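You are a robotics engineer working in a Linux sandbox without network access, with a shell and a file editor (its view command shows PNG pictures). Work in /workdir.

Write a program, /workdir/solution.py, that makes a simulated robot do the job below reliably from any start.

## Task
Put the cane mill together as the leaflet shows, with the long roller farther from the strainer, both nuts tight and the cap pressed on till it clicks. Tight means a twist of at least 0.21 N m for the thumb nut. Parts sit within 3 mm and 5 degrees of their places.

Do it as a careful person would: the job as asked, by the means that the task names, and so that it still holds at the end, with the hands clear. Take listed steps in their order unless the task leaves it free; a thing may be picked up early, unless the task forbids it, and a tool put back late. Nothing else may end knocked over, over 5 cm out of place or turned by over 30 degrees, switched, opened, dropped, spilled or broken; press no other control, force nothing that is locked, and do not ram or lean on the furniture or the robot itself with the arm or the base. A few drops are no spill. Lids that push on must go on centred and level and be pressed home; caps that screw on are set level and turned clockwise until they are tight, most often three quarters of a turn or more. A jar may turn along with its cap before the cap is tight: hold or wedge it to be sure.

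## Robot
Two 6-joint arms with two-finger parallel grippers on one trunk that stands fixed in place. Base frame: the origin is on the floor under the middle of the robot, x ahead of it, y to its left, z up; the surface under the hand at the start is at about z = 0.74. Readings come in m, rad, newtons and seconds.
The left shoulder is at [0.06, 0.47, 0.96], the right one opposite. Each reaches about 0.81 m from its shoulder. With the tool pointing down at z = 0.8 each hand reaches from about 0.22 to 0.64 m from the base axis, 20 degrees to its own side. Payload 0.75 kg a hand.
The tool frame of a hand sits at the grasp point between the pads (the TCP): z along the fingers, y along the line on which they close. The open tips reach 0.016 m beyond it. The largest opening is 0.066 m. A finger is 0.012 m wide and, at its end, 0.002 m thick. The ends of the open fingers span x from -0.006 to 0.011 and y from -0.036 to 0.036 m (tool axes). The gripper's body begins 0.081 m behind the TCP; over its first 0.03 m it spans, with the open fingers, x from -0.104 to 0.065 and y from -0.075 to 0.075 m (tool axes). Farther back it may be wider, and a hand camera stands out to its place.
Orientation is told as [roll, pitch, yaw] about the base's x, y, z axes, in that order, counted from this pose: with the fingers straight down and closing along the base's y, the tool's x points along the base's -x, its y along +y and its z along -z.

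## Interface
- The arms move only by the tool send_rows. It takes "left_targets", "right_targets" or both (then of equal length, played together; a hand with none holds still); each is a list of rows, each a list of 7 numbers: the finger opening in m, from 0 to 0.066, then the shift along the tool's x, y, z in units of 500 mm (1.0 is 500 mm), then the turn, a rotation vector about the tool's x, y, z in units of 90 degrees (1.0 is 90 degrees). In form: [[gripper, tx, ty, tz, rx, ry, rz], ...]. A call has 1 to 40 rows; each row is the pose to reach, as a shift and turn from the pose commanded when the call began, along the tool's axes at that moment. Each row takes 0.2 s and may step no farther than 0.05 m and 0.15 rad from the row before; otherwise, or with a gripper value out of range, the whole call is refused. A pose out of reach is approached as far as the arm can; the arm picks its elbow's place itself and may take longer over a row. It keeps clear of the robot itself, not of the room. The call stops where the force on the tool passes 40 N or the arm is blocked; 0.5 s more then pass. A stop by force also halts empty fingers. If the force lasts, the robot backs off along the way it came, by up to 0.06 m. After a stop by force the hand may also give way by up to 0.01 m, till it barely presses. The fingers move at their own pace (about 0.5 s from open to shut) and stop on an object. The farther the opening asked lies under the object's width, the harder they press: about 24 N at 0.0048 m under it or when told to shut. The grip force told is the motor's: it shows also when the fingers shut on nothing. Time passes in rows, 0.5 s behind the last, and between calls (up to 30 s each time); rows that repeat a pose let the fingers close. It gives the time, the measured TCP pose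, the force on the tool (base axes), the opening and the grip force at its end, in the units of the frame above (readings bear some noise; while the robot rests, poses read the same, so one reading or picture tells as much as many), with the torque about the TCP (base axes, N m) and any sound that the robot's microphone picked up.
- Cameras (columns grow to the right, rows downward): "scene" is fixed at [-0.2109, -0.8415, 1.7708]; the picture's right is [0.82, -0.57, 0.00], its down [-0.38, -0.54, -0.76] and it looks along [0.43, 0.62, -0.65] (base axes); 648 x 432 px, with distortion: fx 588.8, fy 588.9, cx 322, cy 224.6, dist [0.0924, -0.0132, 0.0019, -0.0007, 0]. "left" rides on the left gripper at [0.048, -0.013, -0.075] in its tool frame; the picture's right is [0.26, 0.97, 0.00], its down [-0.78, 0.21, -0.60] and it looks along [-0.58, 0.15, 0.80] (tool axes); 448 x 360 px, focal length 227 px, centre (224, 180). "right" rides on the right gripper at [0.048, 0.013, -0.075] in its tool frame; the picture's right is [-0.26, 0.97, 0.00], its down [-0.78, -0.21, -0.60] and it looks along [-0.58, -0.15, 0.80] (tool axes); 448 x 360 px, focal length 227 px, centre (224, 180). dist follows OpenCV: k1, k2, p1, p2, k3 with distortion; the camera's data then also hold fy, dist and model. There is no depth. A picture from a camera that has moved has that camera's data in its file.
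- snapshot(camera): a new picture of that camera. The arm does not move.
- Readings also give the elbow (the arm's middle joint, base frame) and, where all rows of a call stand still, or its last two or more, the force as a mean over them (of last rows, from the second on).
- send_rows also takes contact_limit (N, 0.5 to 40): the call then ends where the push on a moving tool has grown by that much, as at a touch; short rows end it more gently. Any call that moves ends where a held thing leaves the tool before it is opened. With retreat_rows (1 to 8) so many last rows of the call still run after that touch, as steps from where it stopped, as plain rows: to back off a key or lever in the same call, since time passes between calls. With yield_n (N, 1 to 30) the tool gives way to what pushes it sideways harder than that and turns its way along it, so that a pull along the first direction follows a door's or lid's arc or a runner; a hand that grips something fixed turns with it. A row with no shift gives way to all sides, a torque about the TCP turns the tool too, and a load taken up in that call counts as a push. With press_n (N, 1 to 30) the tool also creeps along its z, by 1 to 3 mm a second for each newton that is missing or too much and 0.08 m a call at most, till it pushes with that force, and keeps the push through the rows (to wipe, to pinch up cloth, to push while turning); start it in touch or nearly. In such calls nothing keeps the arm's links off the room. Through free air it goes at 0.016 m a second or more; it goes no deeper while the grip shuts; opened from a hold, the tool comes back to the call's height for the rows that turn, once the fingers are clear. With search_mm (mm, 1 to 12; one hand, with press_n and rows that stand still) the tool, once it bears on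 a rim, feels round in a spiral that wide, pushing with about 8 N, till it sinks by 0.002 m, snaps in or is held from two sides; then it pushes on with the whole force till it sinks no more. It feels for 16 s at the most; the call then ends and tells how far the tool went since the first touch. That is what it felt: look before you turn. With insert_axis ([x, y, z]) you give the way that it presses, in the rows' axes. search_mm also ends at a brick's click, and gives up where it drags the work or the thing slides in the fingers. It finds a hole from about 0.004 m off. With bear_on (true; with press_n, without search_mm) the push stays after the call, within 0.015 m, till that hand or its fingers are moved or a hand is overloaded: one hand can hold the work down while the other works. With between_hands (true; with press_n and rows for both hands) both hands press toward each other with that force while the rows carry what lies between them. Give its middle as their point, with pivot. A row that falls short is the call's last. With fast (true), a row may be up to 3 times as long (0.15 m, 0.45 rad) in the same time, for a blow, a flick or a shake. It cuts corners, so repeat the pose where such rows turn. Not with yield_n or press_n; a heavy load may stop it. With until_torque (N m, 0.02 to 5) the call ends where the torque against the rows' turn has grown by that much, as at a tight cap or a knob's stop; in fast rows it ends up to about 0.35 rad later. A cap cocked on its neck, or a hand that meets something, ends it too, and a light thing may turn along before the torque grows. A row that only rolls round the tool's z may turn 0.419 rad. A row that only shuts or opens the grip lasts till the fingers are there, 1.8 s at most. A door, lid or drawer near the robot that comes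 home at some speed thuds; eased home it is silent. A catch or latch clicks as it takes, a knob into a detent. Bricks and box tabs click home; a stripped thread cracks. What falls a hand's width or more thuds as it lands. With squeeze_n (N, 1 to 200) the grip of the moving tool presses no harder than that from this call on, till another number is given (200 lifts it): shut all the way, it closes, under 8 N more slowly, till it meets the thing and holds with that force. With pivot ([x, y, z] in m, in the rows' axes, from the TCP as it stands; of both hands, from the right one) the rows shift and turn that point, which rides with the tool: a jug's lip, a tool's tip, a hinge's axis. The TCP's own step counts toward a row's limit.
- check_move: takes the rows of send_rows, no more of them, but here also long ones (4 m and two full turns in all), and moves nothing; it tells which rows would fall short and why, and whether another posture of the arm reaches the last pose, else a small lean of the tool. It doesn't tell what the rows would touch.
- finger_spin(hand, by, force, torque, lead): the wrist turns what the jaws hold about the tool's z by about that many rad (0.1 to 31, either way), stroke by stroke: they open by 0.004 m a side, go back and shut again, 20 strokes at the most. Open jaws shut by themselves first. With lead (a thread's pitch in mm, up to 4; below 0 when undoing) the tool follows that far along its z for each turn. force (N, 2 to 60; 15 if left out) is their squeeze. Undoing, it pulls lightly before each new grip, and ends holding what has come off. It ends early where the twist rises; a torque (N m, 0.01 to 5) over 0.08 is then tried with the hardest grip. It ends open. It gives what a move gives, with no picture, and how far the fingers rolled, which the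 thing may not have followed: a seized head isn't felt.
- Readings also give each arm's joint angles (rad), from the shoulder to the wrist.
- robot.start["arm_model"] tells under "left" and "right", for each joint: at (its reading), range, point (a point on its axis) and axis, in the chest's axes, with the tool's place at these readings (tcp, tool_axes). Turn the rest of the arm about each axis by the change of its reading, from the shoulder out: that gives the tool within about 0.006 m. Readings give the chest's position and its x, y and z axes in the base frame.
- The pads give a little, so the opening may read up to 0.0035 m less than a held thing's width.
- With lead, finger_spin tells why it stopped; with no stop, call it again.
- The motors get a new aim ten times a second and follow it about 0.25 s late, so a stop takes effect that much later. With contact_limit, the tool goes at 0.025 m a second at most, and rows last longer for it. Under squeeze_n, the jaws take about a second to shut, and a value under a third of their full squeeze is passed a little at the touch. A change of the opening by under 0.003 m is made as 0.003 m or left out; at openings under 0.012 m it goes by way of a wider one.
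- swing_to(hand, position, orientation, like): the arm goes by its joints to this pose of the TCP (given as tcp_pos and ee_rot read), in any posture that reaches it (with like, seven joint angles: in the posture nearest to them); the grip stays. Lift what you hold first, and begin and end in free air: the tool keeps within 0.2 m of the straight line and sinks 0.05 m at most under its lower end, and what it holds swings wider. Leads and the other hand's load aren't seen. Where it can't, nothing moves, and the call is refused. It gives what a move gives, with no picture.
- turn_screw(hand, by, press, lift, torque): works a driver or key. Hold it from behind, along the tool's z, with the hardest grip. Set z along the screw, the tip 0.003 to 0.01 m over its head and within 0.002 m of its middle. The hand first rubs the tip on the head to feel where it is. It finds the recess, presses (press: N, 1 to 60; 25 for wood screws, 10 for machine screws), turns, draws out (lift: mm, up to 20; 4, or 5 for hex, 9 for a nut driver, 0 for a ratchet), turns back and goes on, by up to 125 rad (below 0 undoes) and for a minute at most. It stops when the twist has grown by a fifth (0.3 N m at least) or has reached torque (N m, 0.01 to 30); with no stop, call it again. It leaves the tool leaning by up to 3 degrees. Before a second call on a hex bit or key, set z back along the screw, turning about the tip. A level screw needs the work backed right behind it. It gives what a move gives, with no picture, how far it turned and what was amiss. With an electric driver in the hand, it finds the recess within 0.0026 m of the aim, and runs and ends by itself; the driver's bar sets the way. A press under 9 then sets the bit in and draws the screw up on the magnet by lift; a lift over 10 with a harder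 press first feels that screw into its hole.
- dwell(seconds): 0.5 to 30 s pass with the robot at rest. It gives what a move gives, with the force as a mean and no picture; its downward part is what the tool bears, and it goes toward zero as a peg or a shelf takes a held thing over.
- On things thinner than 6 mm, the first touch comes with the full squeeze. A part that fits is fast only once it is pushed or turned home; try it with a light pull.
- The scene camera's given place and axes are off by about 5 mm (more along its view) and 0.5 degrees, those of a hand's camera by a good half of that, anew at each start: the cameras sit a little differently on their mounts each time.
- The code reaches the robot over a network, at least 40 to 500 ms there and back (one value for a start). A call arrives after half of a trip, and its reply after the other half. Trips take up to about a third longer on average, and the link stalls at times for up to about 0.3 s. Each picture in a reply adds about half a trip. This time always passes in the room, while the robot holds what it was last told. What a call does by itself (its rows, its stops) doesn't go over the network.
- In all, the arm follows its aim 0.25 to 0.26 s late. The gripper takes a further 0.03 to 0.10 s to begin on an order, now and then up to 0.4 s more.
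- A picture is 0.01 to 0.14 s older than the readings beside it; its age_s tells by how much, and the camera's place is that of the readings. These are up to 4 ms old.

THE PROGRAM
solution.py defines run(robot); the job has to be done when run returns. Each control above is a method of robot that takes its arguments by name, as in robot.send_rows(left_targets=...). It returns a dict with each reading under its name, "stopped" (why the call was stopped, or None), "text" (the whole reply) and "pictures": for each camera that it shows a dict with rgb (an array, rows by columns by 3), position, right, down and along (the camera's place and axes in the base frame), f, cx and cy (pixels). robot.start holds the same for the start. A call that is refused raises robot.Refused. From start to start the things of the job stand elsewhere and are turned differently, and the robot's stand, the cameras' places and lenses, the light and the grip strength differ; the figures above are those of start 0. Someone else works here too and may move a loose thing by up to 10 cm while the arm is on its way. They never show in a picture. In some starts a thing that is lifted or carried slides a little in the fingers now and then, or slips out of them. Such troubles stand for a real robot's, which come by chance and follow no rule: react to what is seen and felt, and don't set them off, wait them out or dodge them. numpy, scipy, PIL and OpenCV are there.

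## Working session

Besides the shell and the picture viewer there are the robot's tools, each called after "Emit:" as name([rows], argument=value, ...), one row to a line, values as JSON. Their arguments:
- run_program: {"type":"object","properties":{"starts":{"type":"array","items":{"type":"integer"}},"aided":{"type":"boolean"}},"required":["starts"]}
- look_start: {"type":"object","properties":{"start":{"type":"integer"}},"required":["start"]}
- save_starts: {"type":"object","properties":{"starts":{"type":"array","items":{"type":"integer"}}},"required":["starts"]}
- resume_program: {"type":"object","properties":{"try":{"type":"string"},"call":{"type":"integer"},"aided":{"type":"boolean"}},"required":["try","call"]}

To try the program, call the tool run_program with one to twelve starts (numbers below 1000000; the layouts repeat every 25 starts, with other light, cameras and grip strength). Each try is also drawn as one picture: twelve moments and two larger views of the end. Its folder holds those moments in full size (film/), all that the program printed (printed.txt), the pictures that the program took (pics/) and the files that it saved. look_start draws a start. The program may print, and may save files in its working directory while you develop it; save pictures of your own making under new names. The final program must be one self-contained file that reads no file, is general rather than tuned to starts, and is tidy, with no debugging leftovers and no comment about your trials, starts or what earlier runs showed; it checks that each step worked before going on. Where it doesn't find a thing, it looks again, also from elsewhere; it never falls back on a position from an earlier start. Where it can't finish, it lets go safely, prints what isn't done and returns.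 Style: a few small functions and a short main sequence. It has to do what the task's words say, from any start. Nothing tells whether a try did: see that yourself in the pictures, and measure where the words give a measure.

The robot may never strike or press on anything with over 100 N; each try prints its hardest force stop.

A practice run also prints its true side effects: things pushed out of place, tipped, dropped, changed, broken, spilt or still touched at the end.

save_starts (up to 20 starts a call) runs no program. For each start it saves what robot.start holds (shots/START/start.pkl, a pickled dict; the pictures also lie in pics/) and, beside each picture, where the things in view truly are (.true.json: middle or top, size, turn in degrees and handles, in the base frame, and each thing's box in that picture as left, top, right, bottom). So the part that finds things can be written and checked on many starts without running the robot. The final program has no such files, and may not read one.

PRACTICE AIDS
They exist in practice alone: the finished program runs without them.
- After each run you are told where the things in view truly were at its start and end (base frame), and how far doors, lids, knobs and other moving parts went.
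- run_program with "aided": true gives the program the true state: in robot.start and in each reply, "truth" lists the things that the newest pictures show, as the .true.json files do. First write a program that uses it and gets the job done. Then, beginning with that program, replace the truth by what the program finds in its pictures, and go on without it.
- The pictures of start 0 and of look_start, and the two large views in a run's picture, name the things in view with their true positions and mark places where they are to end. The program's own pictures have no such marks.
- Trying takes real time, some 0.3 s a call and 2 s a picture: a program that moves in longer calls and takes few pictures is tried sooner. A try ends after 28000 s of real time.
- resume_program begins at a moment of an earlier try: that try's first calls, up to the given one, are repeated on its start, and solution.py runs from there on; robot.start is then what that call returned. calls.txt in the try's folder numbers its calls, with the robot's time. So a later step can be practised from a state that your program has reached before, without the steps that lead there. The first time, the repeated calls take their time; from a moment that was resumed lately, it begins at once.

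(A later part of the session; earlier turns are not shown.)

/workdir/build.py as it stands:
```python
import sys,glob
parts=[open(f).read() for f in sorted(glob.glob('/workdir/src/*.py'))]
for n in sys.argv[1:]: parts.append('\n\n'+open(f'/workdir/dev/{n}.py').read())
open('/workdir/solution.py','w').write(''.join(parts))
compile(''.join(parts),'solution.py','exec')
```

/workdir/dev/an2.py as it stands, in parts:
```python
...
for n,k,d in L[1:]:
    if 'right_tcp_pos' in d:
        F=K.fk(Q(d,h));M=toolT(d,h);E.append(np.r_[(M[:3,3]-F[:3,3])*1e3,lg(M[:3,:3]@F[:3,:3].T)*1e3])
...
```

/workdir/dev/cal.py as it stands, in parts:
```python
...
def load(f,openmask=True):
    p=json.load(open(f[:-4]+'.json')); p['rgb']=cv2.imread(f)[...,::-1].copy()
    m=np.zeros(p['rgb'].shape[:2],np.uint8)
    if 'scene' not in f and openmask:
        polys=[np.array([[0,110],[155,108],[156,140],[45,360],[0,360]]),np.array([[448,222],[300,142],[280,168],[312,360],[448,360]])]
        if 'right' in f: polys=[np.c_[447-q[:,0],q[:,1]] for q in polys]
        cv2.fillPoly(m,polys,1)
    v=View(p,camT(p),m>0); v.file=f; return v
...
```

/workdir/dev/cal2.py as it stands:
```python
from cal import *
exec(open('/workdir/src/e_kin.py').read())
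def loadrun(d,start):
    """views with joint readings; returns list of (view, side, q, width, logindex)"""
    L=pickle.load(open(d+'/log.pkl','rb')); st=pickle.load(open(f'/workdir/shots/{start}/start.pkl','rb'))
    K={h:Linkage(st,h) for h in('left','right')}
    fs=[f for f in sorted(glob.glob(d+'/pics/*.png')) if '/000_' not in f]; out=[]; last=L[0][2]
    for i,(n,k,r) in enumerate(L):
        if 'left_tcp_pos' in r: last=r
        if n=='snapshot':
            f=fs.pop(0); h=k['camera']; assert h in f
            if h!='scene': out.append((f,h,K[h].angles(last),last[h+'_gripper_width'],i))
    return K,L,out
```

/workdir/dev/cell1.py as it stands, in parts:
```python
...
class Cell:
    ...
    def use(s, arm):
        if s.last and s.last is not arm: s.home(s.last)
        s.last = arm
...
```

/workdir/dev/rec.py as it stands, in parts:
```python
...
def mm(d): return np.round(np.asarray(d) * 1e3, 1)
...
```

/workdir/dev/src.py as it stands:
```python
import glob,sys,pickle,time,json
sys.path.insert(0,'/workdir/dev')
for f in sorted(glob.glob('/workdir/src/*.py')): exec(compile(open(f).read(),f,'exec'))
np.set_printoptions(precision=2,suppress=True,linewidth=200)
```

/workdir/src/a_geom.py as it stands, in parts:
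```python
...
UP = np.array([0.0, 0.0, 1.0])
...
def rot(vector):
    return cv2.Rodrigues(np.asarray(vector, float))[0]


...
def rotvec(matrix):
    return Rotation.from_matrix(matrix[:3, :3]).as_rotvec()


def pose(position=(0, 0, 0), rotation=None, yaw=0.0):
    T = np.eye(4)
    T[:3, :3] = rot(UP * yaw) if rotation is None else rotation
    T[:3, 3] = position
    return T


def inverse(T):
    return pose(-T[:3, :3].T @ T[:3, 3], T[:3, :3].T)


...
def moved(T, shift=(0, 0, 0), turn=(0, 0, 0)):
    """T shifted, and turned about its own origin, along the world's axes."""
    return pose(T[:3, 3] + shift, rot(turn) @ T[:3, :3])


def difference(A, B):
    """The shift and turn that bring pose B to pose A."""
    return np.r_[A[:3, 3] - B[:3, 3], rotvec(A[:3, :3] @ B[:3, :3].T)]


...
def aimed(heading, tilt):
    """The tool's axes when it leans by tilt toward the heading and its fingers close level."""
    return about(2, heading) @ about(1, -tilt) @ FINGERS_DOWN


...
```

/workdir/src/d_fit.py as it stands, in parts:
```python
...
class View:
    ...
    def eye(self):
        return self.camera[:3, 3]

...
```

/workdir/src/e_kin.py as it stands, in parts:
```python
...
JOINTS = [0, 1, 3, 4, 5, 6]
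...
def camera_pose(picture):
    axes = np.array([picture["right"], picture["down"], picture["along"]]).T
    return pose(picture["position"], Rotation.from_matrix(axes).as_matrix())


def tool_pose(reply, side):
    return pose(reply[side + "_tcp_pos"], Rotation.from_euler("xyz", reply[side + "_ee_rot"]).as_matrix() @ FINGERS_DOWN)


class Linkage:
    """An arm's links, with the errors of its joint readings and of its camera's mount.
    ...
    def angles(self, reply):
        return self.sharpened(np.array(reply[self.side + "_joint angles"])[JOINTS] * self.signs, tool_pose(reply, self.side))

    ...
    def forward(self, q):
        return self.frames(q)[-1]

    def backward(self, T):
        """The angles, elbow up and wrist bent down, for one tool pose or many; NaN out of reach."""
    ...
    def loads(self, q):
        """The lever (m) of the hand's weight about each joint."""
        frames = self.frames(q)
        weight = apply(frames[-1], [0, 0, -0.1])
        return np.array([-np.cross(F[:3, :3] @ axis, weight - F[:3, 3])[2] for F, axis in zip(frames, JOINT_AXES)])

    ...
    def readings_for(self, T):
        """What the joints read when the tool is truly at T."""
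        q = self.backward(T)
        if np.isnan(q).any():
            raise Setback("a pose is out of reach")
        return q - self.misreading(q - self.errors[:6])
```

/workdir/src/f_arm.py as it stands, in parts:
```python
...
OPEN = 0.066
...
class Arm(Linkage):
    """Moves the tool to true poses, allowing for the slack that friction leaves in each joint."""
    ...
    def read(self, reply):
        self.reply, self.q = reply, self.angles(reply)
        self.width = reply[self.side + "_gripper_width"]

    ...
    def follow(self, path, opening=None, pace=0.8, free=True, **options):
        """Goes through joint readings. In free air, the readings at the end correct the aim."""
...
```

```bash
cd /workdir
cat > dev/fine.py <<'E'
exec(open('/workdir/dev/src.py').read())
def series(run,start,h):
    L=pickle.load(open(f'runs/{run}_start{start}/log.pkl','rb')); st=pickle.load(open(f'shots/{start}/start.pkl','rb'))
    K=Linkage(st,h); C=tool_pose(st,h); out=[]; valid=True
    for i,(n,k,r) in enumerate(L):
        if n=='send_rows' and h+'_targets' in k:
            rows=np.array(k[h+'_targets']); Ts=[C@pose(x[1:4]*.5,rot(x[4:]*np.pi/2)) for x in rows]
            special=bool(r['stopped']) or 'press_n' in k
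            out.append(dict(i=i,cmd=K.backward(np.array(Ts)),q=K.angles(r),special=special,F=np.array(r[h+'_wrist_force']),valid=valid)); C=Ts[-1]
            if special: valid=False; C=tool_pose(r,h)
        elif n=='snapshot' and k['camera']==h and out:
            out[-1]['qs']=K.backward(camera_pose(r['pictures'][h])@inverse(K.given_mount))
    return K,out
if __name__=='__main__':
    np.set_printoptions(precision=1,linewidth=220)
    K,o=series(sys.argv[1],int(sys.argv[2]),sys.argv[3])
    for a,b in zip(o,o[1:]):
        if int(sys.argv[4])<=b['i']<=int(sys.argv[5]):
            q=b.get('qs',b['q']); q0=a.get('qs',a['q']); f=lambda v:' '.join('%6.1f'%np.clip(1e3*x,-999,999) for x in v)
            print('%3d%s'%(b['i'],'*' if b['special'] else ' '),'dc',f(b['cmd'][-1]-a['cmd'][-1]),'| dq',f(q-q0),'| e',f(q-b['cmd'][-1]),'| creep %.1f'%(1e3*np.abs(q-b['q']).max()))
E
python dev/fine.py 009 0 left 10 76;python dev/fine.py 009 0 right 30 48
```

```text
 11  dc  -57.8  283.6 -439.3   12.1  334.9 -999.0 | dq  -56.6  248.6 -427.1    7.5  326.0 -999.0 | e    1.4   -5.7    3.3    5.8    0.5    5.8 | creep 3.0
 13  dc  208.3  -53.4  -19.9 -216.5  168.0  999.0 | dq  204.7  -16.1  -16.9 -218.3  161.1  999.0 | e   -2.2   31.7    6.3    4.1   -6.4   -7.2 | creep 7.4
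 15  dc -191.9 -589.5  997.1  264.0 -816.9 -462.6 | dq -187.5 -603.9  989.9  266.0 -811.7 -459.1 | e    2.1   17.2   -0.9    6.1   -1.2   -3.6 | creep 3.7
 17  dc  787.9 -417.3 -124.0  -31.9  942.1  -27.2 | dq  798.7 -430.1 -110.3  -50.7  937.0  -11.9 | e   13.0    4.4   12.8  -12.7   -6.3   11.6 | creep 0.0
 57  dc -606.7  778.1  337.3  428.3 -467.3 -999.0 | dq -611.2  761.4  314.4  437.1 -458.6 -999.0 | e    8.5  -12.3  -10.0   -4.0    2.4    8.6 | creep 4.9
 59  dc   20.3  123.7  -21.1   42.6 -110.8  -61.6 | dq   11.7  122.4   -9.3   44.1 -108.7  -64.1 | e    0.0  -13.6    1.8   -2.4    4.6    6.1 | creep 4.9
 61  dc   -7.5   34.9   -1.5    7.8  -27.9  -17.4 | dq   -8.5   35.3   -0.2    9.3  -25.1  -27.3 | e   -1.0  -13.2    3.0   -0.9    7.4   -3.9 | creep 0.0
 62  dc    0.0    0.0    0.0    0.0    0.0    0.0 | dq    0.6    0.2   -0.5    0.8   -2.3    2.8 | e   -0.3  -13.0    2.5   -0.1    5.2   -1.1 | creep 0.0
 63  dc    1.3 -123.8   -0.0  -43.8   96.0   71.0 | dq    5.0  -91.0   -0.8  -42.5   86.8   70.2 | e    3.4   19.8    1.7    1.2   -4.0   -1.8 | creep 5.0
 65  dc -256.3  649.8 -999.0  -78.2   95.4  999.0 | dq -258.5  634.4 -999.0  -79.5  111.2  999.0 | e    1.3    4.4   -9.2   -0.1   11.9    2.8 | creep 0.0
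 66  dc   -0.3   30.7   40.1   24.5  -64.4  -38.3 | dq    0.4   34.6   17.9   18.2  -50.8  -28.3 | e    2.0    8.4  -31.4   -6.4   25.5   12.8 | creep 3.0
 68  dc   11.6   26.9  -67.7  -47.3   52.4   46.4 | dq    7.7   19.1  -37.5  -35.6   28.5   29.7 | e   -1.9    0.5   -1.2    5.3    1.5   -4.0 | creep 5.6
 70  dc   -7.1   17.3  -26.5   -6.3   20.1    9.0 | dq   -3.8   15.6  -21.0   -2.2   15.7    7.5 | e    1.4   -1.1    4.3    9.4   -2.9   -5.5 | creep 2.0
 72  dc    8.2    1.6   16.3   -3.7    0.6  -10.4 | dq    5.8    5.2   -2.3   -9.3   10.0   -2.4 | e   -1.0    2.5  -14.3    3.8    6.6    2.6 | creep 3.7
 74  dc   -9.5   13.4  -22.7   12.7  -17.7   10.5 | dq   -6.7   15.2  -17.4   10.9   -6.9    8.2 | e    1.8    4.3   -9.0    2.0   17.5    0.3 | creep 0.0
 75  dc    0.0    5.7   17.7    1.7   -7.6  -12.5 | dq    1.2   -2.9   11.5    4.8   -9.9   -2.5 | e    3.0   -4.3  -15.2    5.1   15.2   10.3 | creep 0.0
 76* dc    0.0    0.0    0.0    0.0    0.0    0.0 | dq    0.2    2.7   -4.5    0.4    2.5   -1.7 | e    3.1   -1.6  -19.7    5.5   17.6    8.6 | creep 4.9
 30  dc -121.7 -665.8  999.0  143.0 -838.3 -305.0 | dq -119.7 -638.5  999.0  154.1 -823.4 -316.5 | e   -0.9   10.6   -3.3   13.2    7.0  -13.3 | creep 5.6
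 32  dc -766.0 -430.5 -109.1   15.1  929.1   54.9 | dq -783.9 -444.3  -84.7   24.3  914.9   50.3 | e  -18.9   -3.2   21.1   22.4   -7.3  -18.0 | creep 0.0
 33  dc  999.0  999.0 -779.0  202.4 -823.2 -475.2 | dq  999.0  999.0 -799.4  175.6 -813.7 -458.7 | e   -2.4  -10.6    0.6   -4.3    2.1   -1.4 | creep 5.6
 35  dc  -18.4   67.1  -13.5   18.5  -49.4  -22.6 | dq  -15.3   67.7  -13.4   14.7  -41.1  -17.8 | e    0.6  -10.0    0.7   -8.0   10.5    3.4 | creep 2.9
 37  dc   10.8   10.0   33.5   11.3  -37.0  -11.8 | dq    7.8    7.3   19.0    4.2  -35.4   -3.5 | e   -2.4  -12.8  -13.9  -15.1   12.1   11.7 | creep 0.0
 38  dc    0.0    0.0    0.0    0.0    0.0    0.0 | dq    0.1   -0.1    2.4    5.4   -3.5   -4.7 | e   -2.4  -12.9  -11.5   -9.7    8.5    7.0 | creep 0.0
 39  dc   -0.5 -102.4    3.4  -20.7   60.6   26.2 | dq   -1.5  -51.7    1.5  -15.0   54.6   14.3 | e   -3.4   37.8  -13.4   -4.0    2.5   -4.9 | creep 5.3
 41  dc -194.8   90.1 -352.2 -406.2  361.3  853.9 | dq -188.9   38.3 -334.6 -401.8  360.1  862.2 | e    2.5  -14.0    4.2    0.4    1.3    3.5 | creep 0.0
 42  dc    8.2   35.6   39.0   -8.5  -62.0    5.3 | dq    3.6   41.3   24.4   -6.0  -56.9   -1.8 | e   -2.1   -8.4  -10.4    2.9    6.4   -3.7 | creep 3.1
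 44  dc    1.5  -53.2   14.8  -15.5  -14.7   18.2 | dq    1.2   -6.0   14.4  -15.6  -12.2   21.4 | e   -2.4   38.8  -10.8    2.8    8.9   -0.4 | creep 3.5
 46  dc   -0.5   59.5   15.4   -7.2  -31.6    4.6 | dq    1.4    9.2   14.3   -1.5  -29.2    2.2 | e   -0.5  -11.5  -11.8    8.5   11.2   -2.8 | creep 0.0
 47  dc    0.0    5.9    2.5   -1.7   -8.1    2.6 | dq    0.4    4.8    4.8   -6.1   -9.8    4.5 | e   -0.1  -12.6   -9.5    4.1    9.6   -0.9 | creep 0.0
 48* dc    0.0    0.0    0.0    0.0    0.0    0.0 | dq   -1.2    2.1   -1.8    2.3   -4.0   -3.6 | e   -1.3  -10.5  -11.3    6.5    5.6   -4.5 | creep 4.9
```

```bash
cd /workdir; cat > /tmp/a.py <<'E'
exec(open('/workdir/dev/src.py').read())
L=pickle.load(open('runs/009_start0/log.pkl','rb')); st=pickle.load(open('shots/0/start.pkl','rb'))
np.set_printoptions(precision=2)
for h in('left','right'):
  K=Linkage(st,h); D=[];E=[];F=[];last=None
  for i,(n,k,r) in enumerate(L):
    if n=='send_rows':
        last=r; T=tool_pose(r,h); qj=np.array(r[h+'_joint angles'])[JOINTS]*K.signs; Tj=K.forward(qj)
    elif n=='snapshot' and k['camera']==h:
        C=camera_pose(r['pictures'][h])@inverse(K.given_mount); D.append(difference(inverse(T)@C,np.eye(4))); E.append(K.backward(C)-qj); F.append(difference(inverse(T)@Tj,np.eye(4)))
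  D,E,F=(1e3*np.array(x) for x in(D,E,F))
  print(h,len(D),'cam-tcp',D.mean(0),D.std(0),'\n  qcam-qjoint',E.mean(0),E.std(0),'\n  fk(joint)-tcp',F.mean(0),F.std(0)); print(np.round(np.corrcoef(E.T),1))
# idle arm readings
for i in range(60,70):
    r=L[i][2]
    if 'right_tcp_pos' in r: print(r['right_tcp_pos'],r['right_ee_rot'],r['right_joint angles'])
print(repr(L[34][2]['pictures']['right']['position'].tolist()),L[34][2]['pictures']['right']['along'].tolist())
E
python /tmp/a.py
```

```text
left 43 cam-tcp [-0.2  -0.29  0.31 -1.16 -0.05 -0.38] [0.37 0.29 0.38 0.94 1.06 0.68] 
  qcam-qjoint [ 1.12  0.39  0.2   0.31 -1.38 -0.2 ] [2.04 2.23 3.72 1.3  2.47 2.18] 
  fk(joint)-tcp [-0.   -0.16 -0.05  0.16  0.85  0.85] [0.38 0.4  0.42 1.07 0.83 1.02]
[[ 1.   0.4 -0.3 -0.2  0.3  0.8]
 [ 0.4  1.  -0.9  0.3  0.8  0.2]
 [-0.3 -0.9  1.  -0.3 -0.9 -0.2]
 [-0.2  0.3 -0.3  1.   0.3 -0.6]
 [ 0.3  0.8 -0.9  0.3  1.   0.2]
 [ 0.8  0.2 -0.2 -0.6  0.2  1. ]]
right 25 cam-tcp [-0.02 -0.24  0.36 -1.16  0.99 -0.92] [0.21 0.26 0.17 0.62 0.74 0.61] 
  qcam-qjoint [-1.18  1.98 -1.87  1.03 -0.28 -1.58] [0.64 1.14 2.13 1.66 2.17 1.53] 
  fk(joint)-tcp [ 0.11  0.01 -0.23 -0.15  0.77 -0.88] [0.33 0.28 0.3  0.93 1.08 1.02]
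[[ 1.  -0.4  0.1 -0.4 -0.1  0.4]
 [-0.4  1.  -0.8  0.3  0.7 -0.4]
 [ 0.1 -0.8  1.  -0.5 -0.9  0.4]
 [-0.4  0.3 -0.5  1.   0.5 -0.8]
 [-0.1  0.7 -0.9  0.5  1.  -0.4]
 [ 0.4 -0.4  0.4 -0.8 -0.4  1. ]]
[0.2958, -0.4482, 1.086] [-0.023, -0.206, -0.009] [0.136, -0.534, 0.0, 1.995, -0.051, 1.482, 0.145]
[0.2956, -0.4481, 1.0861] [-0.023, -0.206, -0.009] [0.136, -0.534, 0.0, 1.995, -0.051, 1.482, 0.145]
[0.2954, -0.4482, 1.086] [-0.023, -0.206, -0.009] [0.134, -0.534, 0.0, 1.995, -0.051, 1.482, 0.145]
[0.295, -0.4485, 1.0863] [-0.021, -0.206, -0.009] [0.134, -0.536, 0.0, 1.997, -0.051, 1.482, 0.145]
[0.2949, -0.4485, 1.0863] [-0.021, -0.206, -0.009] [0.134, -0.538, 0.0, 1.997, -0.051, 1.482, 0.145]
[0.2948, -0.4485, 1.0864] [-0.021, -0.206, -0.009] [0.134, -0.538, 0.0, 1.997, -0.051, 1.482, 0.145]
[0.2709, 0.0282, 0.8554] [0.3376, 0.8319, -0.4405]
```

```bash
cd /workdir; cat > dev/x8.py <<'E'
def experiment(robot):
    arms = [Arm(robot, h) for h in ('left', 'right')]; rng = np.random.default_rng(int(robot.start['left_tcp_pos'][0] * 1e4))
    for r, az, tilt, z in ((.45, .3, .1, 1.0), (.63, .2, .5, .95)):
        for arm in arms:
            a = az * np.sign(arm.shoulder[1]) * -1
            arm.follow([arm.readings_for(pose([arm.shoulder[0] + r * np.cos(a), arm.shoulder[1] + r * np.sin(a), z + .05], aimed(a + rng.normal() * .4, tilt) @ rot(UP * rng.normal() * .4)))])
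        for k in range(55):
            d = rng.normal(size=3) * [.002, .002, .001] + [0, 0, -.003]; d[2] = .028 if k % 11 == 10 else d[2]
            if k % 11 in (4, 7): d *= .4
            rows = {}
            for arm in arms:
                A = arm.forward(arm.aim); B = moved(A, d, rng.normal(size=3) * .004); T = inverse(A) @ B; arm.aim = arm.backward(B)
                rows[arm.side + '_targets'] = [[OPEN, *(T[:3, 3] / .5).tolist(), *(rotvec(T) / (np.pi / 2)).tolist()]] * (4 if k % 2 else 2)
            rep = robot.send_rows(**rows)
        for arm in arms: arm.read(rep); arm.wanted = arm.q
E
python build.py rec x8
```

```text
(no output)
```

Emit:
run_program(starts=[0,1])

```text
start 0: the program ran to its end; ended at 167 s after 114 calls; force stops 0; side effects: none; picture: runs/010_start0/film.png
truly, at the start (base frame, m): bronze bush middle [0.279, 0.368, 0.75], turned 166.0 degrees; bronze bush middle [0.26, 0.181, 0.75], turned 149.0 degrees; bronze bush middle [0.309, 0.099, 0.75], turned -133.0 degrees; bronze bush middle [0.314, -0.17, 0.75], turned 37.0 degrees; juice strainer middle [0.602, 0.102, 0.76], turned 83.0 degrees; feed guide middle [0.264, -0.047, 0.78], turned -53.0 degrees; long roller middle [0.364, 0.448, 0.818], turned 58.0 degrees; mill gear middle [0.473, -0.22, 0.751], turned 153.0 degrees; short roller middle [0.476, 0.466, 0.804], turned -76.0 degrees; mill gear middle [0.312, -0.312, 0.751], turned -151.0 degrees; mill bridge middle [0.447, 0.295, 0.745], turned -90.0 degrees; mill crank middle [0.483, -0.418, 0.769], turned -38.0 degrees; thumb nut middle [0.35, 0.249, 0.748], turned -100.0 degrees; thumb nut middle [0.598, -0.006, 0.748], turned -81.0 degrees; shaft cap middle [0.482, -0.304, 0.748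], turned 124.0 degrees; cane mill base middle [0.452, 0.0, 0.82], turned -90.0 degrees
truly, at the end (base frame, m): bronze bush middle [0.279, 0.368, 0.75], turned 166.0 degrees; bronze bush middle [0.26, 0.181, 0.75], turned 149.0 degrees; bronze bush middle [0.309, 0.099, 0.75], turned -133.0 degrees; bronze bush middle [0.314, -0.17, 0.75], turned 37.0 degrees; juice strainer middle [0.602, 0.102, 0.76], turned 83.0 degrees; feed guide middle [0.264, -0.047, 0.78], turned -53.0 degrees; long roller middle [0.364, 0.448, 0.818], turned 58.0 degrees; mill gear middle [0.473, -0.22, 0.751], turned 153.0 degrees; short roller middle [0.476, 0.466, 0.804], turned -76.0 degrees; mill gear middle [0.312, -0.312, 0.751], turned -151.0 degrees; mill bridge middle [0.447, 0.295, 0.745], turned -90.0 degrees; mill crank middle [0.483, -0.418, 0.769], turned -38.0 degrees; thumb nut middle [0.35, 0.249, 0.748], turned -100.0 degrees; thumb nut middle [0.598, -0.006, 0.748], turned -81.0 degrees; shaft cap middle [0.482, -0.304, 0.748], turned 124.0 degrees; leaflet middle [0.794, -0.191, 0.873], turned -91.0 degrees
calls 114 real s 106 cpu 0

start 1: the program ran to its end; ended at 76 s after 60 calls; force stops 0; side effects: none; picture: runs/010_start1/film.png
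truly, at the start (base frame, m): bronze bush middle [0.405, -0.154, 0.75], turned -21.0 degrees; bronze bush middle [0.348, 0.16, 0.75], turned -15.0 degrees; bronze bush middle [0.349, -0.108, 0.75], turned -161.0 degrees; bronze bush middle [0.349, -0.165, 0.75], turned -8.0 degrees; juice strainer middle [0.337, -0.023, 0.76], turned -158.0 degrees; feed guide middle [0.355, 0.055, 0.78], turned 176.0 degrees; long roller middle [0.412, 0.306, 0.818], turned -33.0 degrees; mill gear middle [0.662, -0.142, 0.751], turned 153.0 degrees; short roller middle [0.634, 0.138, 0.804], turned -169.0 degrees; mill gear middle [0.659, -0.27, 0.751], turned 125.0 degrees; mill bridge middle [0.421, 0.437, 0.745], turned 162.0 degrees; mill crank middle [0.331, -0.307, 0.769], turned -68.0 degrees; thumb nut middle [0.408, 0.224, 0.748], turned 14.0 degrees; thumb nut middle [0.581, -0.351, 0.748], turned -102.0 degrees; shaft cap middle [0.525, -0.296, 0.748], turned 61.0 degrees; cane mill base middle [0.502, 0.0, 0.82], turned -90.0 degrees
truly, at the end (base frame, m): bronze bush middle [0.405, -0.154, 0.75], turned -21.0 degrees; bronze bush middle [0.348, 0.16, 0.75], turned -15.0 degrees; bronze bush middle [0.349, -0.108, 0.75], turned -161.0 degrees; bronze bush middle [0.349, -0.165, 0.75], turned -8.0 degrees; juice strainer middle [0.337, -0.023, 0.76], turned -158.0 degrees; feed guide middle [0.355, 0.055, 0.78], turned 176.0 degrees; long roller middle [0.412, 0.306, 0.818], turned -33.0 degrees; mill gear middle [0.662, -0.142, 0.751], turned 153.0 degrees; short roller middle [0.634, 0.138, 0.804], turned -169.0 degrees; mill gear middle [0.659, -0.27, 0.751], turned 125.0 degrees; mill bridge middle [0.421, 0.437, 0.745], turned 162.0 degrees; mill crank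 middle [0.331, -0.307, 0.769], turned -68.0 degrees; thumb nut middle [0.408, 0.224, 0.748], turned 14.0 degrees; thumb nut middle [0.581, -0.351, 0.748], turned -102.0 degrees; shaft cap middle [0.525, -0.296, 0.748], turned 61.0 degrees; roller holder middle [0.58, 0.275, 0.752], turned -90.0 degrees
  r = _umath_linalg.det(a, signature=signature)
i / 2)).tolist()]] * (4 if k % 2 else 2)
                                                                       ~~~~~~^^^
  File "solution.py", line 35, in rotvec
    return Rotation.from_matrix(matrix[:3, :3]).as_rotvec()
           ~~~~~~~~~~~~~~~~~~~~^^^^^^^^^^^^^^^^
  File "scipy/spatial/transform/_rotation.pyx", line 1159, in scipy.spatial.transform._rotation.Rotation.from_matrix
    u, s, vh = gufunc(a, signature=signature)
               ~~~~~~^^^^^^^^^^^^^^^^^^^^^^^^
    raise LinAlgError("SVD did not converge")
numpy.linalg.LinAlgError: SVD did not converge

calls 60 real s 47 cpu 0
```

```bash
cd /workdir
cat > dev/fine2.py <<'E'
from fine import *
import matplotlib; matplotlib.use('Agg')
E
python -c "import matplotlib" 2>&1 | tail -1
cat > dev/fine2.py <<'E'
from fine import *
from scipy.optimize import least_squares
np.set_printoptions(precision=1,linewidth=220)
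def sim(K,o,x):
    mid,half,soft=x[:6],x[6:12],x[12:18]; q=o[0]['q'].copy(); out=[]; z=q-o[0]['cmd'][-1]-mid; c=o[0]['cmd'][-1]; 
    # Dahl-like: z = q-cmd-mid saturates at -+half
    for b in o[1:]:
        d=b['cmd'][-1]-c; c=b['cmd'][-1]
        z=np.clip(z-d*(1-soft),-half,half); out.append(c+mid+z)
    return np.array(out)
W=np.r_[1,1,1,.15,.15,.15]
for s in (0,1):
  for h in('left','right'):
    K,o=series('010',s,h)
    for seg in (o[1:56],o[57:]):
        if len(seg)<20: continue
        Q=np.array([b['q'] for b in seg[1:]]); Ts=[K.forward(q) for q in Q]
        J=np.array([difference(K.forward(Q[5]+1e-4*e),Ts[5])/1e-4 for e in np.eye(6)]).T
        res=lambda x:np.r_[((sim(K,seg,x)-Q)@J.T*W).ravel()*1e3,x[12:]*2]
        f=least_squares(res,np.r_[(Q-np.array([b['cmd'][-1] for b in seg[1:]])).mean(0),.002,.018,.006,.003,.003,.003,np.full(6,.05)],x_scale=np.r_[np.full(12,.001),np.full(6,.1)])
        e=f.fun[:-6].reshape(-1,6)
        print(s,h[0],'lev',K.loads(Q[5])[1:5]*100,'mid',f.x[:6]*1e3,'half',f.x[6:12]*1e3,'soft',f.x[12:]*100,'res',e.std(0)[:3].round(2).tolist(),'step res',(np.diff(e,axis=0).std(0)[:3]).round(2).tolist())
E
cd dev; sed -i "s#f'runs/#f'/workdir/runs/#; s#f'shots/#f'/workdir/shots/#" fine.py; python fine2.py; python fine.py 010 0 left 60 84
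```

```text
ModuleNotFoundError: No module named 'matplotlib'
0 l lev [43.8 30.9 -0.3  0.9] mid [ 3.4  9.  -0.3 -8.   1.5  3.2] half [ 2.2 17.4  7.1  1.7  3.8  3.6] soft [-6.1 -1.5 30.1 32.2 34.2 18.6] res [0.43, 0.49, 0.72] step res [0.57, 0.56, 0.89]
0 l lev [59.1 34.7 -1.8  4.6] mid [  1.6  16.7   0.4 -10.2   0.5   2.1] half [ 2.2 21.2  6.8  1.3  2.8  2.8] soft [-13.1  12.1  12.6  23.1 -18.4  -6.5] res [0.58, 0.49, 1.66] step res [0.6, 0.54, 2.11]
0 r lev [42.7 31.3 -0.3  1.3] mid [-11.1  -1.3  10.2  17.9  -3.1 -10. ] half [ 2.4 19.3  7.9  1.6  3.2  2.6] soft [ 19.4 -16.8   3.    9.8  22.7 -10.8] res [0.4, 0.59, 1.08] step res [0.44, 0.58, 1.03]
0 r lev [59.2 34.4  1.7  4.4] mid [-5.8  8.  12.3 19.2 -4.  -2.7] half [ 2.4 23.   8.5  1.4  3.8  3.1] soft [-4.7  4.8 11.5  2.3 35.4 14.8] res [0.48, 0.47, 1.72] step res [0.58, 0.48, 1.92]
1 l lev [43.6 31.4 -0.2  1.4] mid [  7.3   6.4   3.8 -13.   -0.5   6.5] half [ 2.5 18.1  9.1  2.7  4.   2.2] soft [ 3.1 -4.4 11.  44.9  0.1  0.3] res [0.39, 0.4, 1.07] step res [0.47, 0.5, 0.98]
1 r lev [43.9 31.   0.2  1. ] mid [ -5.2 -12.8   4.8   9.9  -0.3  -4.2] half [ 2.7 35.4  8.7  2.   3.1  3.6] soft [ 10.9   6.   23.9  31.6 -18.6  12.1] res [0.37, 0.37, 0.91] step res [0.41, 0.52, 1.08]
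 60  dc    0.6   -4.1   21.5    3.2  -23.7   -4.7 | dq    1.9    1.9   11.3    4.0  -26.5   -0.8 | e    0.9    5.1  -12.5   -7.5    9.1    1.3 | creep 0.0
 61  dc    1.5    6.4    1.4    4.7   -9.5   -6.9 | dq    1.1    5.2   -1.4    0.0   -2.9   -1.7 | e    0.5    4.0  -15.3  -12.1   15.7    6.5 | creep 0.0
 62  dc    1.4   -0.6   12.0    8.7  -18.9   -1.5 | dq    1.5   -1.6   12.7    3.6  -24.5    0.2 | e    0.6    3.0  -14.6  -17.2   10.2    8.3 | creep 0.0
 63  dc   -5.7   -3.8   18.5    8.5  -10.9  -14.5 | dq   -2.1    1.2   16.4   10.8   -8.2  -14.3 | e    4.2    8.0  -16.7  -15.0   12.9    8.5 | creep 0.0
 64  dc    3.6  -10.4   27.4   -4.5  -28.4   -5.1 | dq    0.6   -1.3   35.6   -0.5  -33.9   -5.1 | e    1.3   17.1   -8.5  -10.9    7.3    8.4 | creep 0.0
 65  dc    1.0    5.6    6.3   -2.5  -16.4    1.9 | dq   -0.6   -1.1    2.8    1.2   -7.2   -3.2 | e   -0.3   10.4  -12.0   -7.3   16.5    3.4 | creep 0.0
 66  dc   -3.2   20.0  -27.3    5.0    9.0    2.9 | dq    0.5    7.5  -15.3   -0.4    0.4    0.5 | e    3.4   -2.2    0.0  -12.6    8.0    1.0 | creep 0.0
 67  dc   -2.0   -9.6   22.9    6.3  -17.5  -10.8 | dq   -1.7   -0.6   13.2    8.8  -20.6   -7.5 | e    3.7    6.9   -9.7  -10.1    4.9    4.2 | creep 0.0
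 68  dc   -4.9   25.3  -37.6    0.7   13.9    6.2 | dq   -4.8   14.1  -21.6    1.4    7.3   -1.4 | e    3.9   -4.3    6.3   -9.4   -1.8   -3.4 | creep 0.0
 69  dc   -0.2   26.8  -38.7    6.4   15.4    0.8 | dq   -0.2   31.0  -48.4    3.7   22.8    4.1 | e    3.8   -0.1   -3.5  -12.1    5.7   -0.1 | creep 0.0
 70  dc   -3.9    5.3 -102.6   -2.9   95.0   22.1 | dq   -0.8    6.2  -97.4   -5.2   87.7   23.8 | e    7.0    0.7    1.7  -14.5   -1.6    1.5 | creep 0.0
 71  dc    0.1   -5.8   24.8    3.8  -21.6  -10.2 | dq   -4.5    2.2    1.1    9.6   -3.9   -6.1 | e    2.4    8.7  -22.0   -8.7   16.1    5.6 | creep 0.0
 72  dc    2.1   -0.5   15.9    1.9  -15.2    2.0 | dq    0.3   -3.5   17.6    0.1  -17.1   -0.6 | e    0.6    5.7  -20.2  -10.5   14.2    3.0 | creep 0.0
 73  dc    3.5   -2.6   16.9   -3.1  -14.8    3.3 | dq    0.1   -0.5   24.0    0.8  -19.4   -3.1 | e   -2.8    7.8  -13.2   -6.6    9.5   -3.3 | creep 0.0
 74  dc    0.5   14.5  -22.6   -4.8   10.6    6.5 | dq    0.3    5.8  -10.4   -0.6    4.4    1.4 | e   -3.1   -0.9   -0.9   -2.3    3.4   -8.5 | creep 0.0
 75  dc   -4.9   -3.3   13.2   13.0  -11.2   -7.9 | dq    0.6   -1.6   12.7    7.2  -12.5   -0.2 | e    2.3    0.8   -1.4   -8.0    2.0   -0.8 | creep 0.0
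 76  dc    4.5  -22.4   45.3   -2.0  -20.9    4.3 | dq    0.6   -1.3   45.9   -1.9  -25.3    2.2 | e   -1.6   21.9   -0.8   -7.9   -2.4   -2.9 | creep 0.0
 77  dc   -3.2   10.1  -11.4    2.6    6.5    1.0 | dq    1.0    2.2  -18.3    1.1   16.6    2.1 | e    2.6   14.1   -7.7   -9.4    7.7   -1.8 | creep 0.0
 78  dc    1.2   -9.1   20.5    4.5  -14.9   -4.5 | dq    0.0    0.0   -0.4   -0.0    0.3    0.1 | e    1.4   23.2  -28.6  -14.0   23.0    2.8 | creep 0.0
 79  dc    3.0    2.5    6.6    2.6   -5.0   -2.4 | dq    0.6   -3.5   20.0    5.0  -17.9   -1.0 | e   -1.0   17.3  -15.2  -11.6   10.1    4.1 | creep 0.0
 80  dc    2.3   -7.8   22.2    1.8  -16.3   -4.6 | dq    2.5   -0.5   15.3    0.4  -10.5    0.1 | e   -0.8   24.6  -22.1  -13.1   15.8    8.8 | creep 0.0
 81  dc   -5.5   -7.2  -78.6    2.5   83.0   14.4 | dq   -0.5    3.5  -53.9    4.2   65.1    5.2 | e    4.2   35.2    2.7  -11.3   -2.1   -0.4 | creep 0.0
 82  dc   -0.4  -20.3   47.7    3.2  -30.2  -10.5 | dq    0.0   -6.8   22.4    1.7  -11.5   -0.0 | e    4.6   48.8  -22.6  -12.8   16.6   10.1 | creep 0.0
 83  dc   -3.5    0.9   13.3    4.7  -18.4   -7.3 | dq   -5.2   -2.2   14.2    7.0  -20.6  -12.2 | e    3.0   45.7  -21.6  -10.5   14.4    5.2 | creep 0.0
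 84  dc    3.3  -12.9   24.7   -4.6   -8.9    6.5 | dq   -0.1  -15.5   35.8   -3.8  -19.5    3.5 | e   -0.4   43.1  -10.6   -9.6    3.7    2.2 | creep 0.0
```

```bash
cd /workdir
cat dev/cparts.py dev/cbase.py | cut -c1-260; ls runs/005_start0/pics/*.png | wc -l;  ls runs/004_start0/pics/*.png | wc -l
```

```text
from cal2 import *
def square(h): return rectangle(-h,h,-h,h)
def star(n,radii,fractions):
    a=(np.arange(n)[:,None]+np.array(fractions))*2*np.pi/n; r=np.tile(radii,(n,1))
    return np.c_[(r*np.cos(a)).ravel(),(r*np.sin(a)).ravel()]
def bush(rs,rf,zf,h,rb,c): return turned((rs-1.5,0),(rs,2),(rs,zf),(rf-c,zf),(rf,zf+c),(rf,h-c),(rf-c,h))+bore(rb,h)
def gear(rr,rt,wr,wt,t,rh,h,sq):
    return loft(star(12,[rr,rt,rt,rr],[-wr/100,-wt/100,wt/100,wr/100]),[(1,0),(1,t)],solid=False)+turned((rr,0),(rr,t)).blind()+turned((rh,t),(rh,h))+mouth(square(sq),h)
def cap(r,h,c): return turned((r,0),(r,h-c),(r-c,h))
def nut(r,ri,h,rb,z0): return loft(star(10,[r,ri],[0,.5]),[(1,z0),(1,h)],solid=False)+turned((ri,z0),(ri,h)).blind()+bore(rb,h)
def strainer(r0,r1,zf,rf,zt,ri,rk,zk,h): return turned((r0,0),(r1,zf),(rf,zf),(rf,zt))+bore(ri,zt)+turned((rk,zk),(rk,h-1),(rk-1,h))
def crank(rh,h,sq,w,z0,z1,L,xh,rw,zt,top,rt): return turned((rh,0),(rh,h))+mouth(square(sq),h)+block(12,L,-w,w,z0,z1)+turned((rw-2,z1),(rw,z1+4),(rw,zt),(rt,top)).shifted(xh)
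def guide(x0,x1,W,t,p0,p1,w,h,hy,hr,zc,r0,r1,xf):
    side=pose([0,0,zc*MM],rot([0,-np.pi/2,0]))
    return block(x0,x1,-W,W,0,t)+block(p0,p1,-w,w,t,h)+bore(hr,t).shifted(0,hy)+bore(hr,t).shifted(0,-hy)+turned((r0,-p0),(r1,-xf)).at(side)
def roller(rs,z0,r,z1,z2,sq,z3,rp,top):
    s=turned((rs,0),(rs,z0),(r,z0),(r,z1),(rs,z1),(rs,z2))+loft(square(sq),[(1,z2),(1,z3)])
    return s+turned((rp,z3),(rp,top)) if top>z3+1 else s
def bridge(w,L,t,hy,hr,qy,qr):
    s=block(-w,w,-L,L,0,t)
    for k in(1,-1): s+=bore(hr,t).shifted(0,k*hy)+bore(qr,t).shifted(0,k*qy)
    return s
PP=dict(bush=dict(rs=11.5,rf=16,zf=12,h=19,rb=8.5,c=1),gear=dict(rr=22,rt=30.5,wr=27,wt=9,t=10,rh=13,h=22,sq=6),cap=dict(r=12.5,h=17,c=1),
 nut=dict(r=15.5,ri=14.3,h=16,rb=4,z0=0),strainer=dict(r0=13,r1=16,zf=14,rf=20.5,zt=16,ri=15,rk=6,zk=26,h=40),
 crank=dict(rh=13.5,h=18,sq=6,w=8,z0=0,z1=7,L=116,xh=109,rw=9.5,zt=50,top=58,rt=5),
 guide=dict(x0=-12,x1=12,W=37,t=5,p0=12,p1=17,w=28,h=80,hy=27.2,hr=3.3,zc=50,r0=18,r1=23,xf=-5),
 long=dict(rs=7,z0=16,r=24,z1=75,z2=105,sq=5.5,z3=144,rp=3,top=155),short=dict(rs=7,z0=16,r=24,z1=75,z2=105,sq=5.5,z3=127.5,rp=3,top=0),
 bridge=dict(w=24,L=110,t=11,hy=27.2,hr=12,qy=92.6,qr=4.5))
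MK=dict(bush=bush,gear=gear,cap=cap,nut=nut,strainer=strainer,crank=crank,guide=guide,long=roller,short=roller,bridge=bridge)
def views005():
    K,L,V=loadrun('runs/005_start0',0); C=pickle.load(open('dev/calib.pkl','rb')); out={}
    for h in K: K[h].errors,K[h].mount=C[0,h]
    for f,h,q,w,i in V:
        v=load(f); q=K[h].backward(v.camera@inverse(K[h].given_mount)); v.camera=K[h].true_pose(q)@K[h].mount; out[int(f.split('/')[-1][:3])]=v
    return out
D=np.pi/180
WHERE=dict(bush=((.314,-.17,0),(64,66,71,74,8)),gear=((.312,-.312,-151),(18,21,23,26,28)),cap=((.482,-.304,0),(33,36,38,41,43)),nut=((.35,.249,-100),(80,82,85,87)),
 strainer=((.602,.102,0),(128,130,132)),crank=((.483-.0525*np.cos(-38*D),-.418-.0525*np.sin(-38*D),-38),(48,51,53,56,58)),guide=((.264,-.047,37),(64,66,69,71,74)),
 long=((.364,.448,58),(92,95,97,100)),short=((.476,.466,-76),(104,107,109,111,95)),bridge=((.447,.295,0),(116,118,121,123,100,111)))
if __name__=='__main__':
    V=views005(); ims=[]
    for n in sys.argv[1:]:
        (x,y,a),ids=WHERE[n]; G=pose([x,y,.74],yaw=a*D); S=MK[n](**PP[n])
        for i in ids[:5]: ims.append(draw(V[i],[S.at(G)],3 if n not in('crank','bridge') else 2,crop=380))
        ims+=[ims[-1]*0]*(5-len(ids[:5]))
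    sheet(ims,5)
from cal import *
def base(xf,xb,W,rim,skirt,deck,wall,sx,sy,sz,sr,sb,px,py,pz,pr,dx,dy,dr,qy,qs,qr,tr,top,inset,spz,spr,spx):
    s=block(xf+inset,xb-inset,-W+inset,W-inset,0,skirt)+block(xf,xb,-W,W,skirt,deck).blind()
    s+=loft(rectangle(xf,xb,-W,W),[(1,skirt),(1,rim)],solid=False)
    for b in (block(xf,xf+wall,-W,W,deck,rim),block(xb-wall,xb,-W,W,deck,rim),block(xf,xb,-W,-W+wall,deck,rim),block(xf,xb,W-wall,W,deck,rim)): s+=b.blind()
    s+=bore(dr,deck).shifted(dx,dy)
    for k in(1,-1):
        s+=(turned((sr,deck),(sr,sz))+bore(sb,sz)).shifted(sx,k*sy)
        s+=turned((pr,deck),(pr,pz-2),(pr*.5,pz)).shifted(px,k*py)
        s+=turned((qr,deck),(qr,qs),(tr,qs),(tr,top-1),(tr-1,top)).shifted(sx,k*qy)
    s+=turned((spr,-xf),(spr,-spx)).at(pose([0,dy*MM,spz*MM],rot([0,-np.pi/2,0])))
    return s
P=dict(xf=-57.5,xb=78,W=116,rim=44.3,skirt=35,deck=37.3,wall=2,sx=17.8,sy=27.1,sz=53,sr=18,sb=12,px=-33.5,py=27.3,pz=53,pr=2.8,dx=-28.5,dy=-73,dr=18,qy=94,qs=130.3,qr=8,tr=4,top=156,inset=1,spz=19,spr=6,spx=-78)
if __name__=='__main__':
    items=[]
    S=base(**P)
    for s,B in((0,(.452,0)),(1,(.502,0)),(8,(.402,.1))):
        fs=sorted(glob.glob(f'runs/006_start{s}/pics/*t.png'))[2:46]
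        for f in fs:
            v=load(f); G=pose([*B,.74]); t=time.time()
            T,q,c=fit(S,G,[v],[.015]*3+[.04]*3,search=25,reaches=(8,6,4,2))
            if len(items)%11==0: print(f[-20:],round(q,2),c,difference(T,G)*1e3,round(time.time()-t,2))
            items.append([v,T,G,q])
    good=[i[:3] for i in items if i[3]>np.median([j[3] for j in items])*.85]; print(len(good),len(items))
    free=[k for k in P if k not in('W','xb','wall')]
    for r in(3,2,2): P=shapefit(base,P,free,good[::2],[.05]*3+[.1]*3,reach=r)
    S=base(**P)
    sheet([draw(v,[S.at(T)],3,crop=660) for v,T,G in good[::2][::9][:6]],3)
49
13
```

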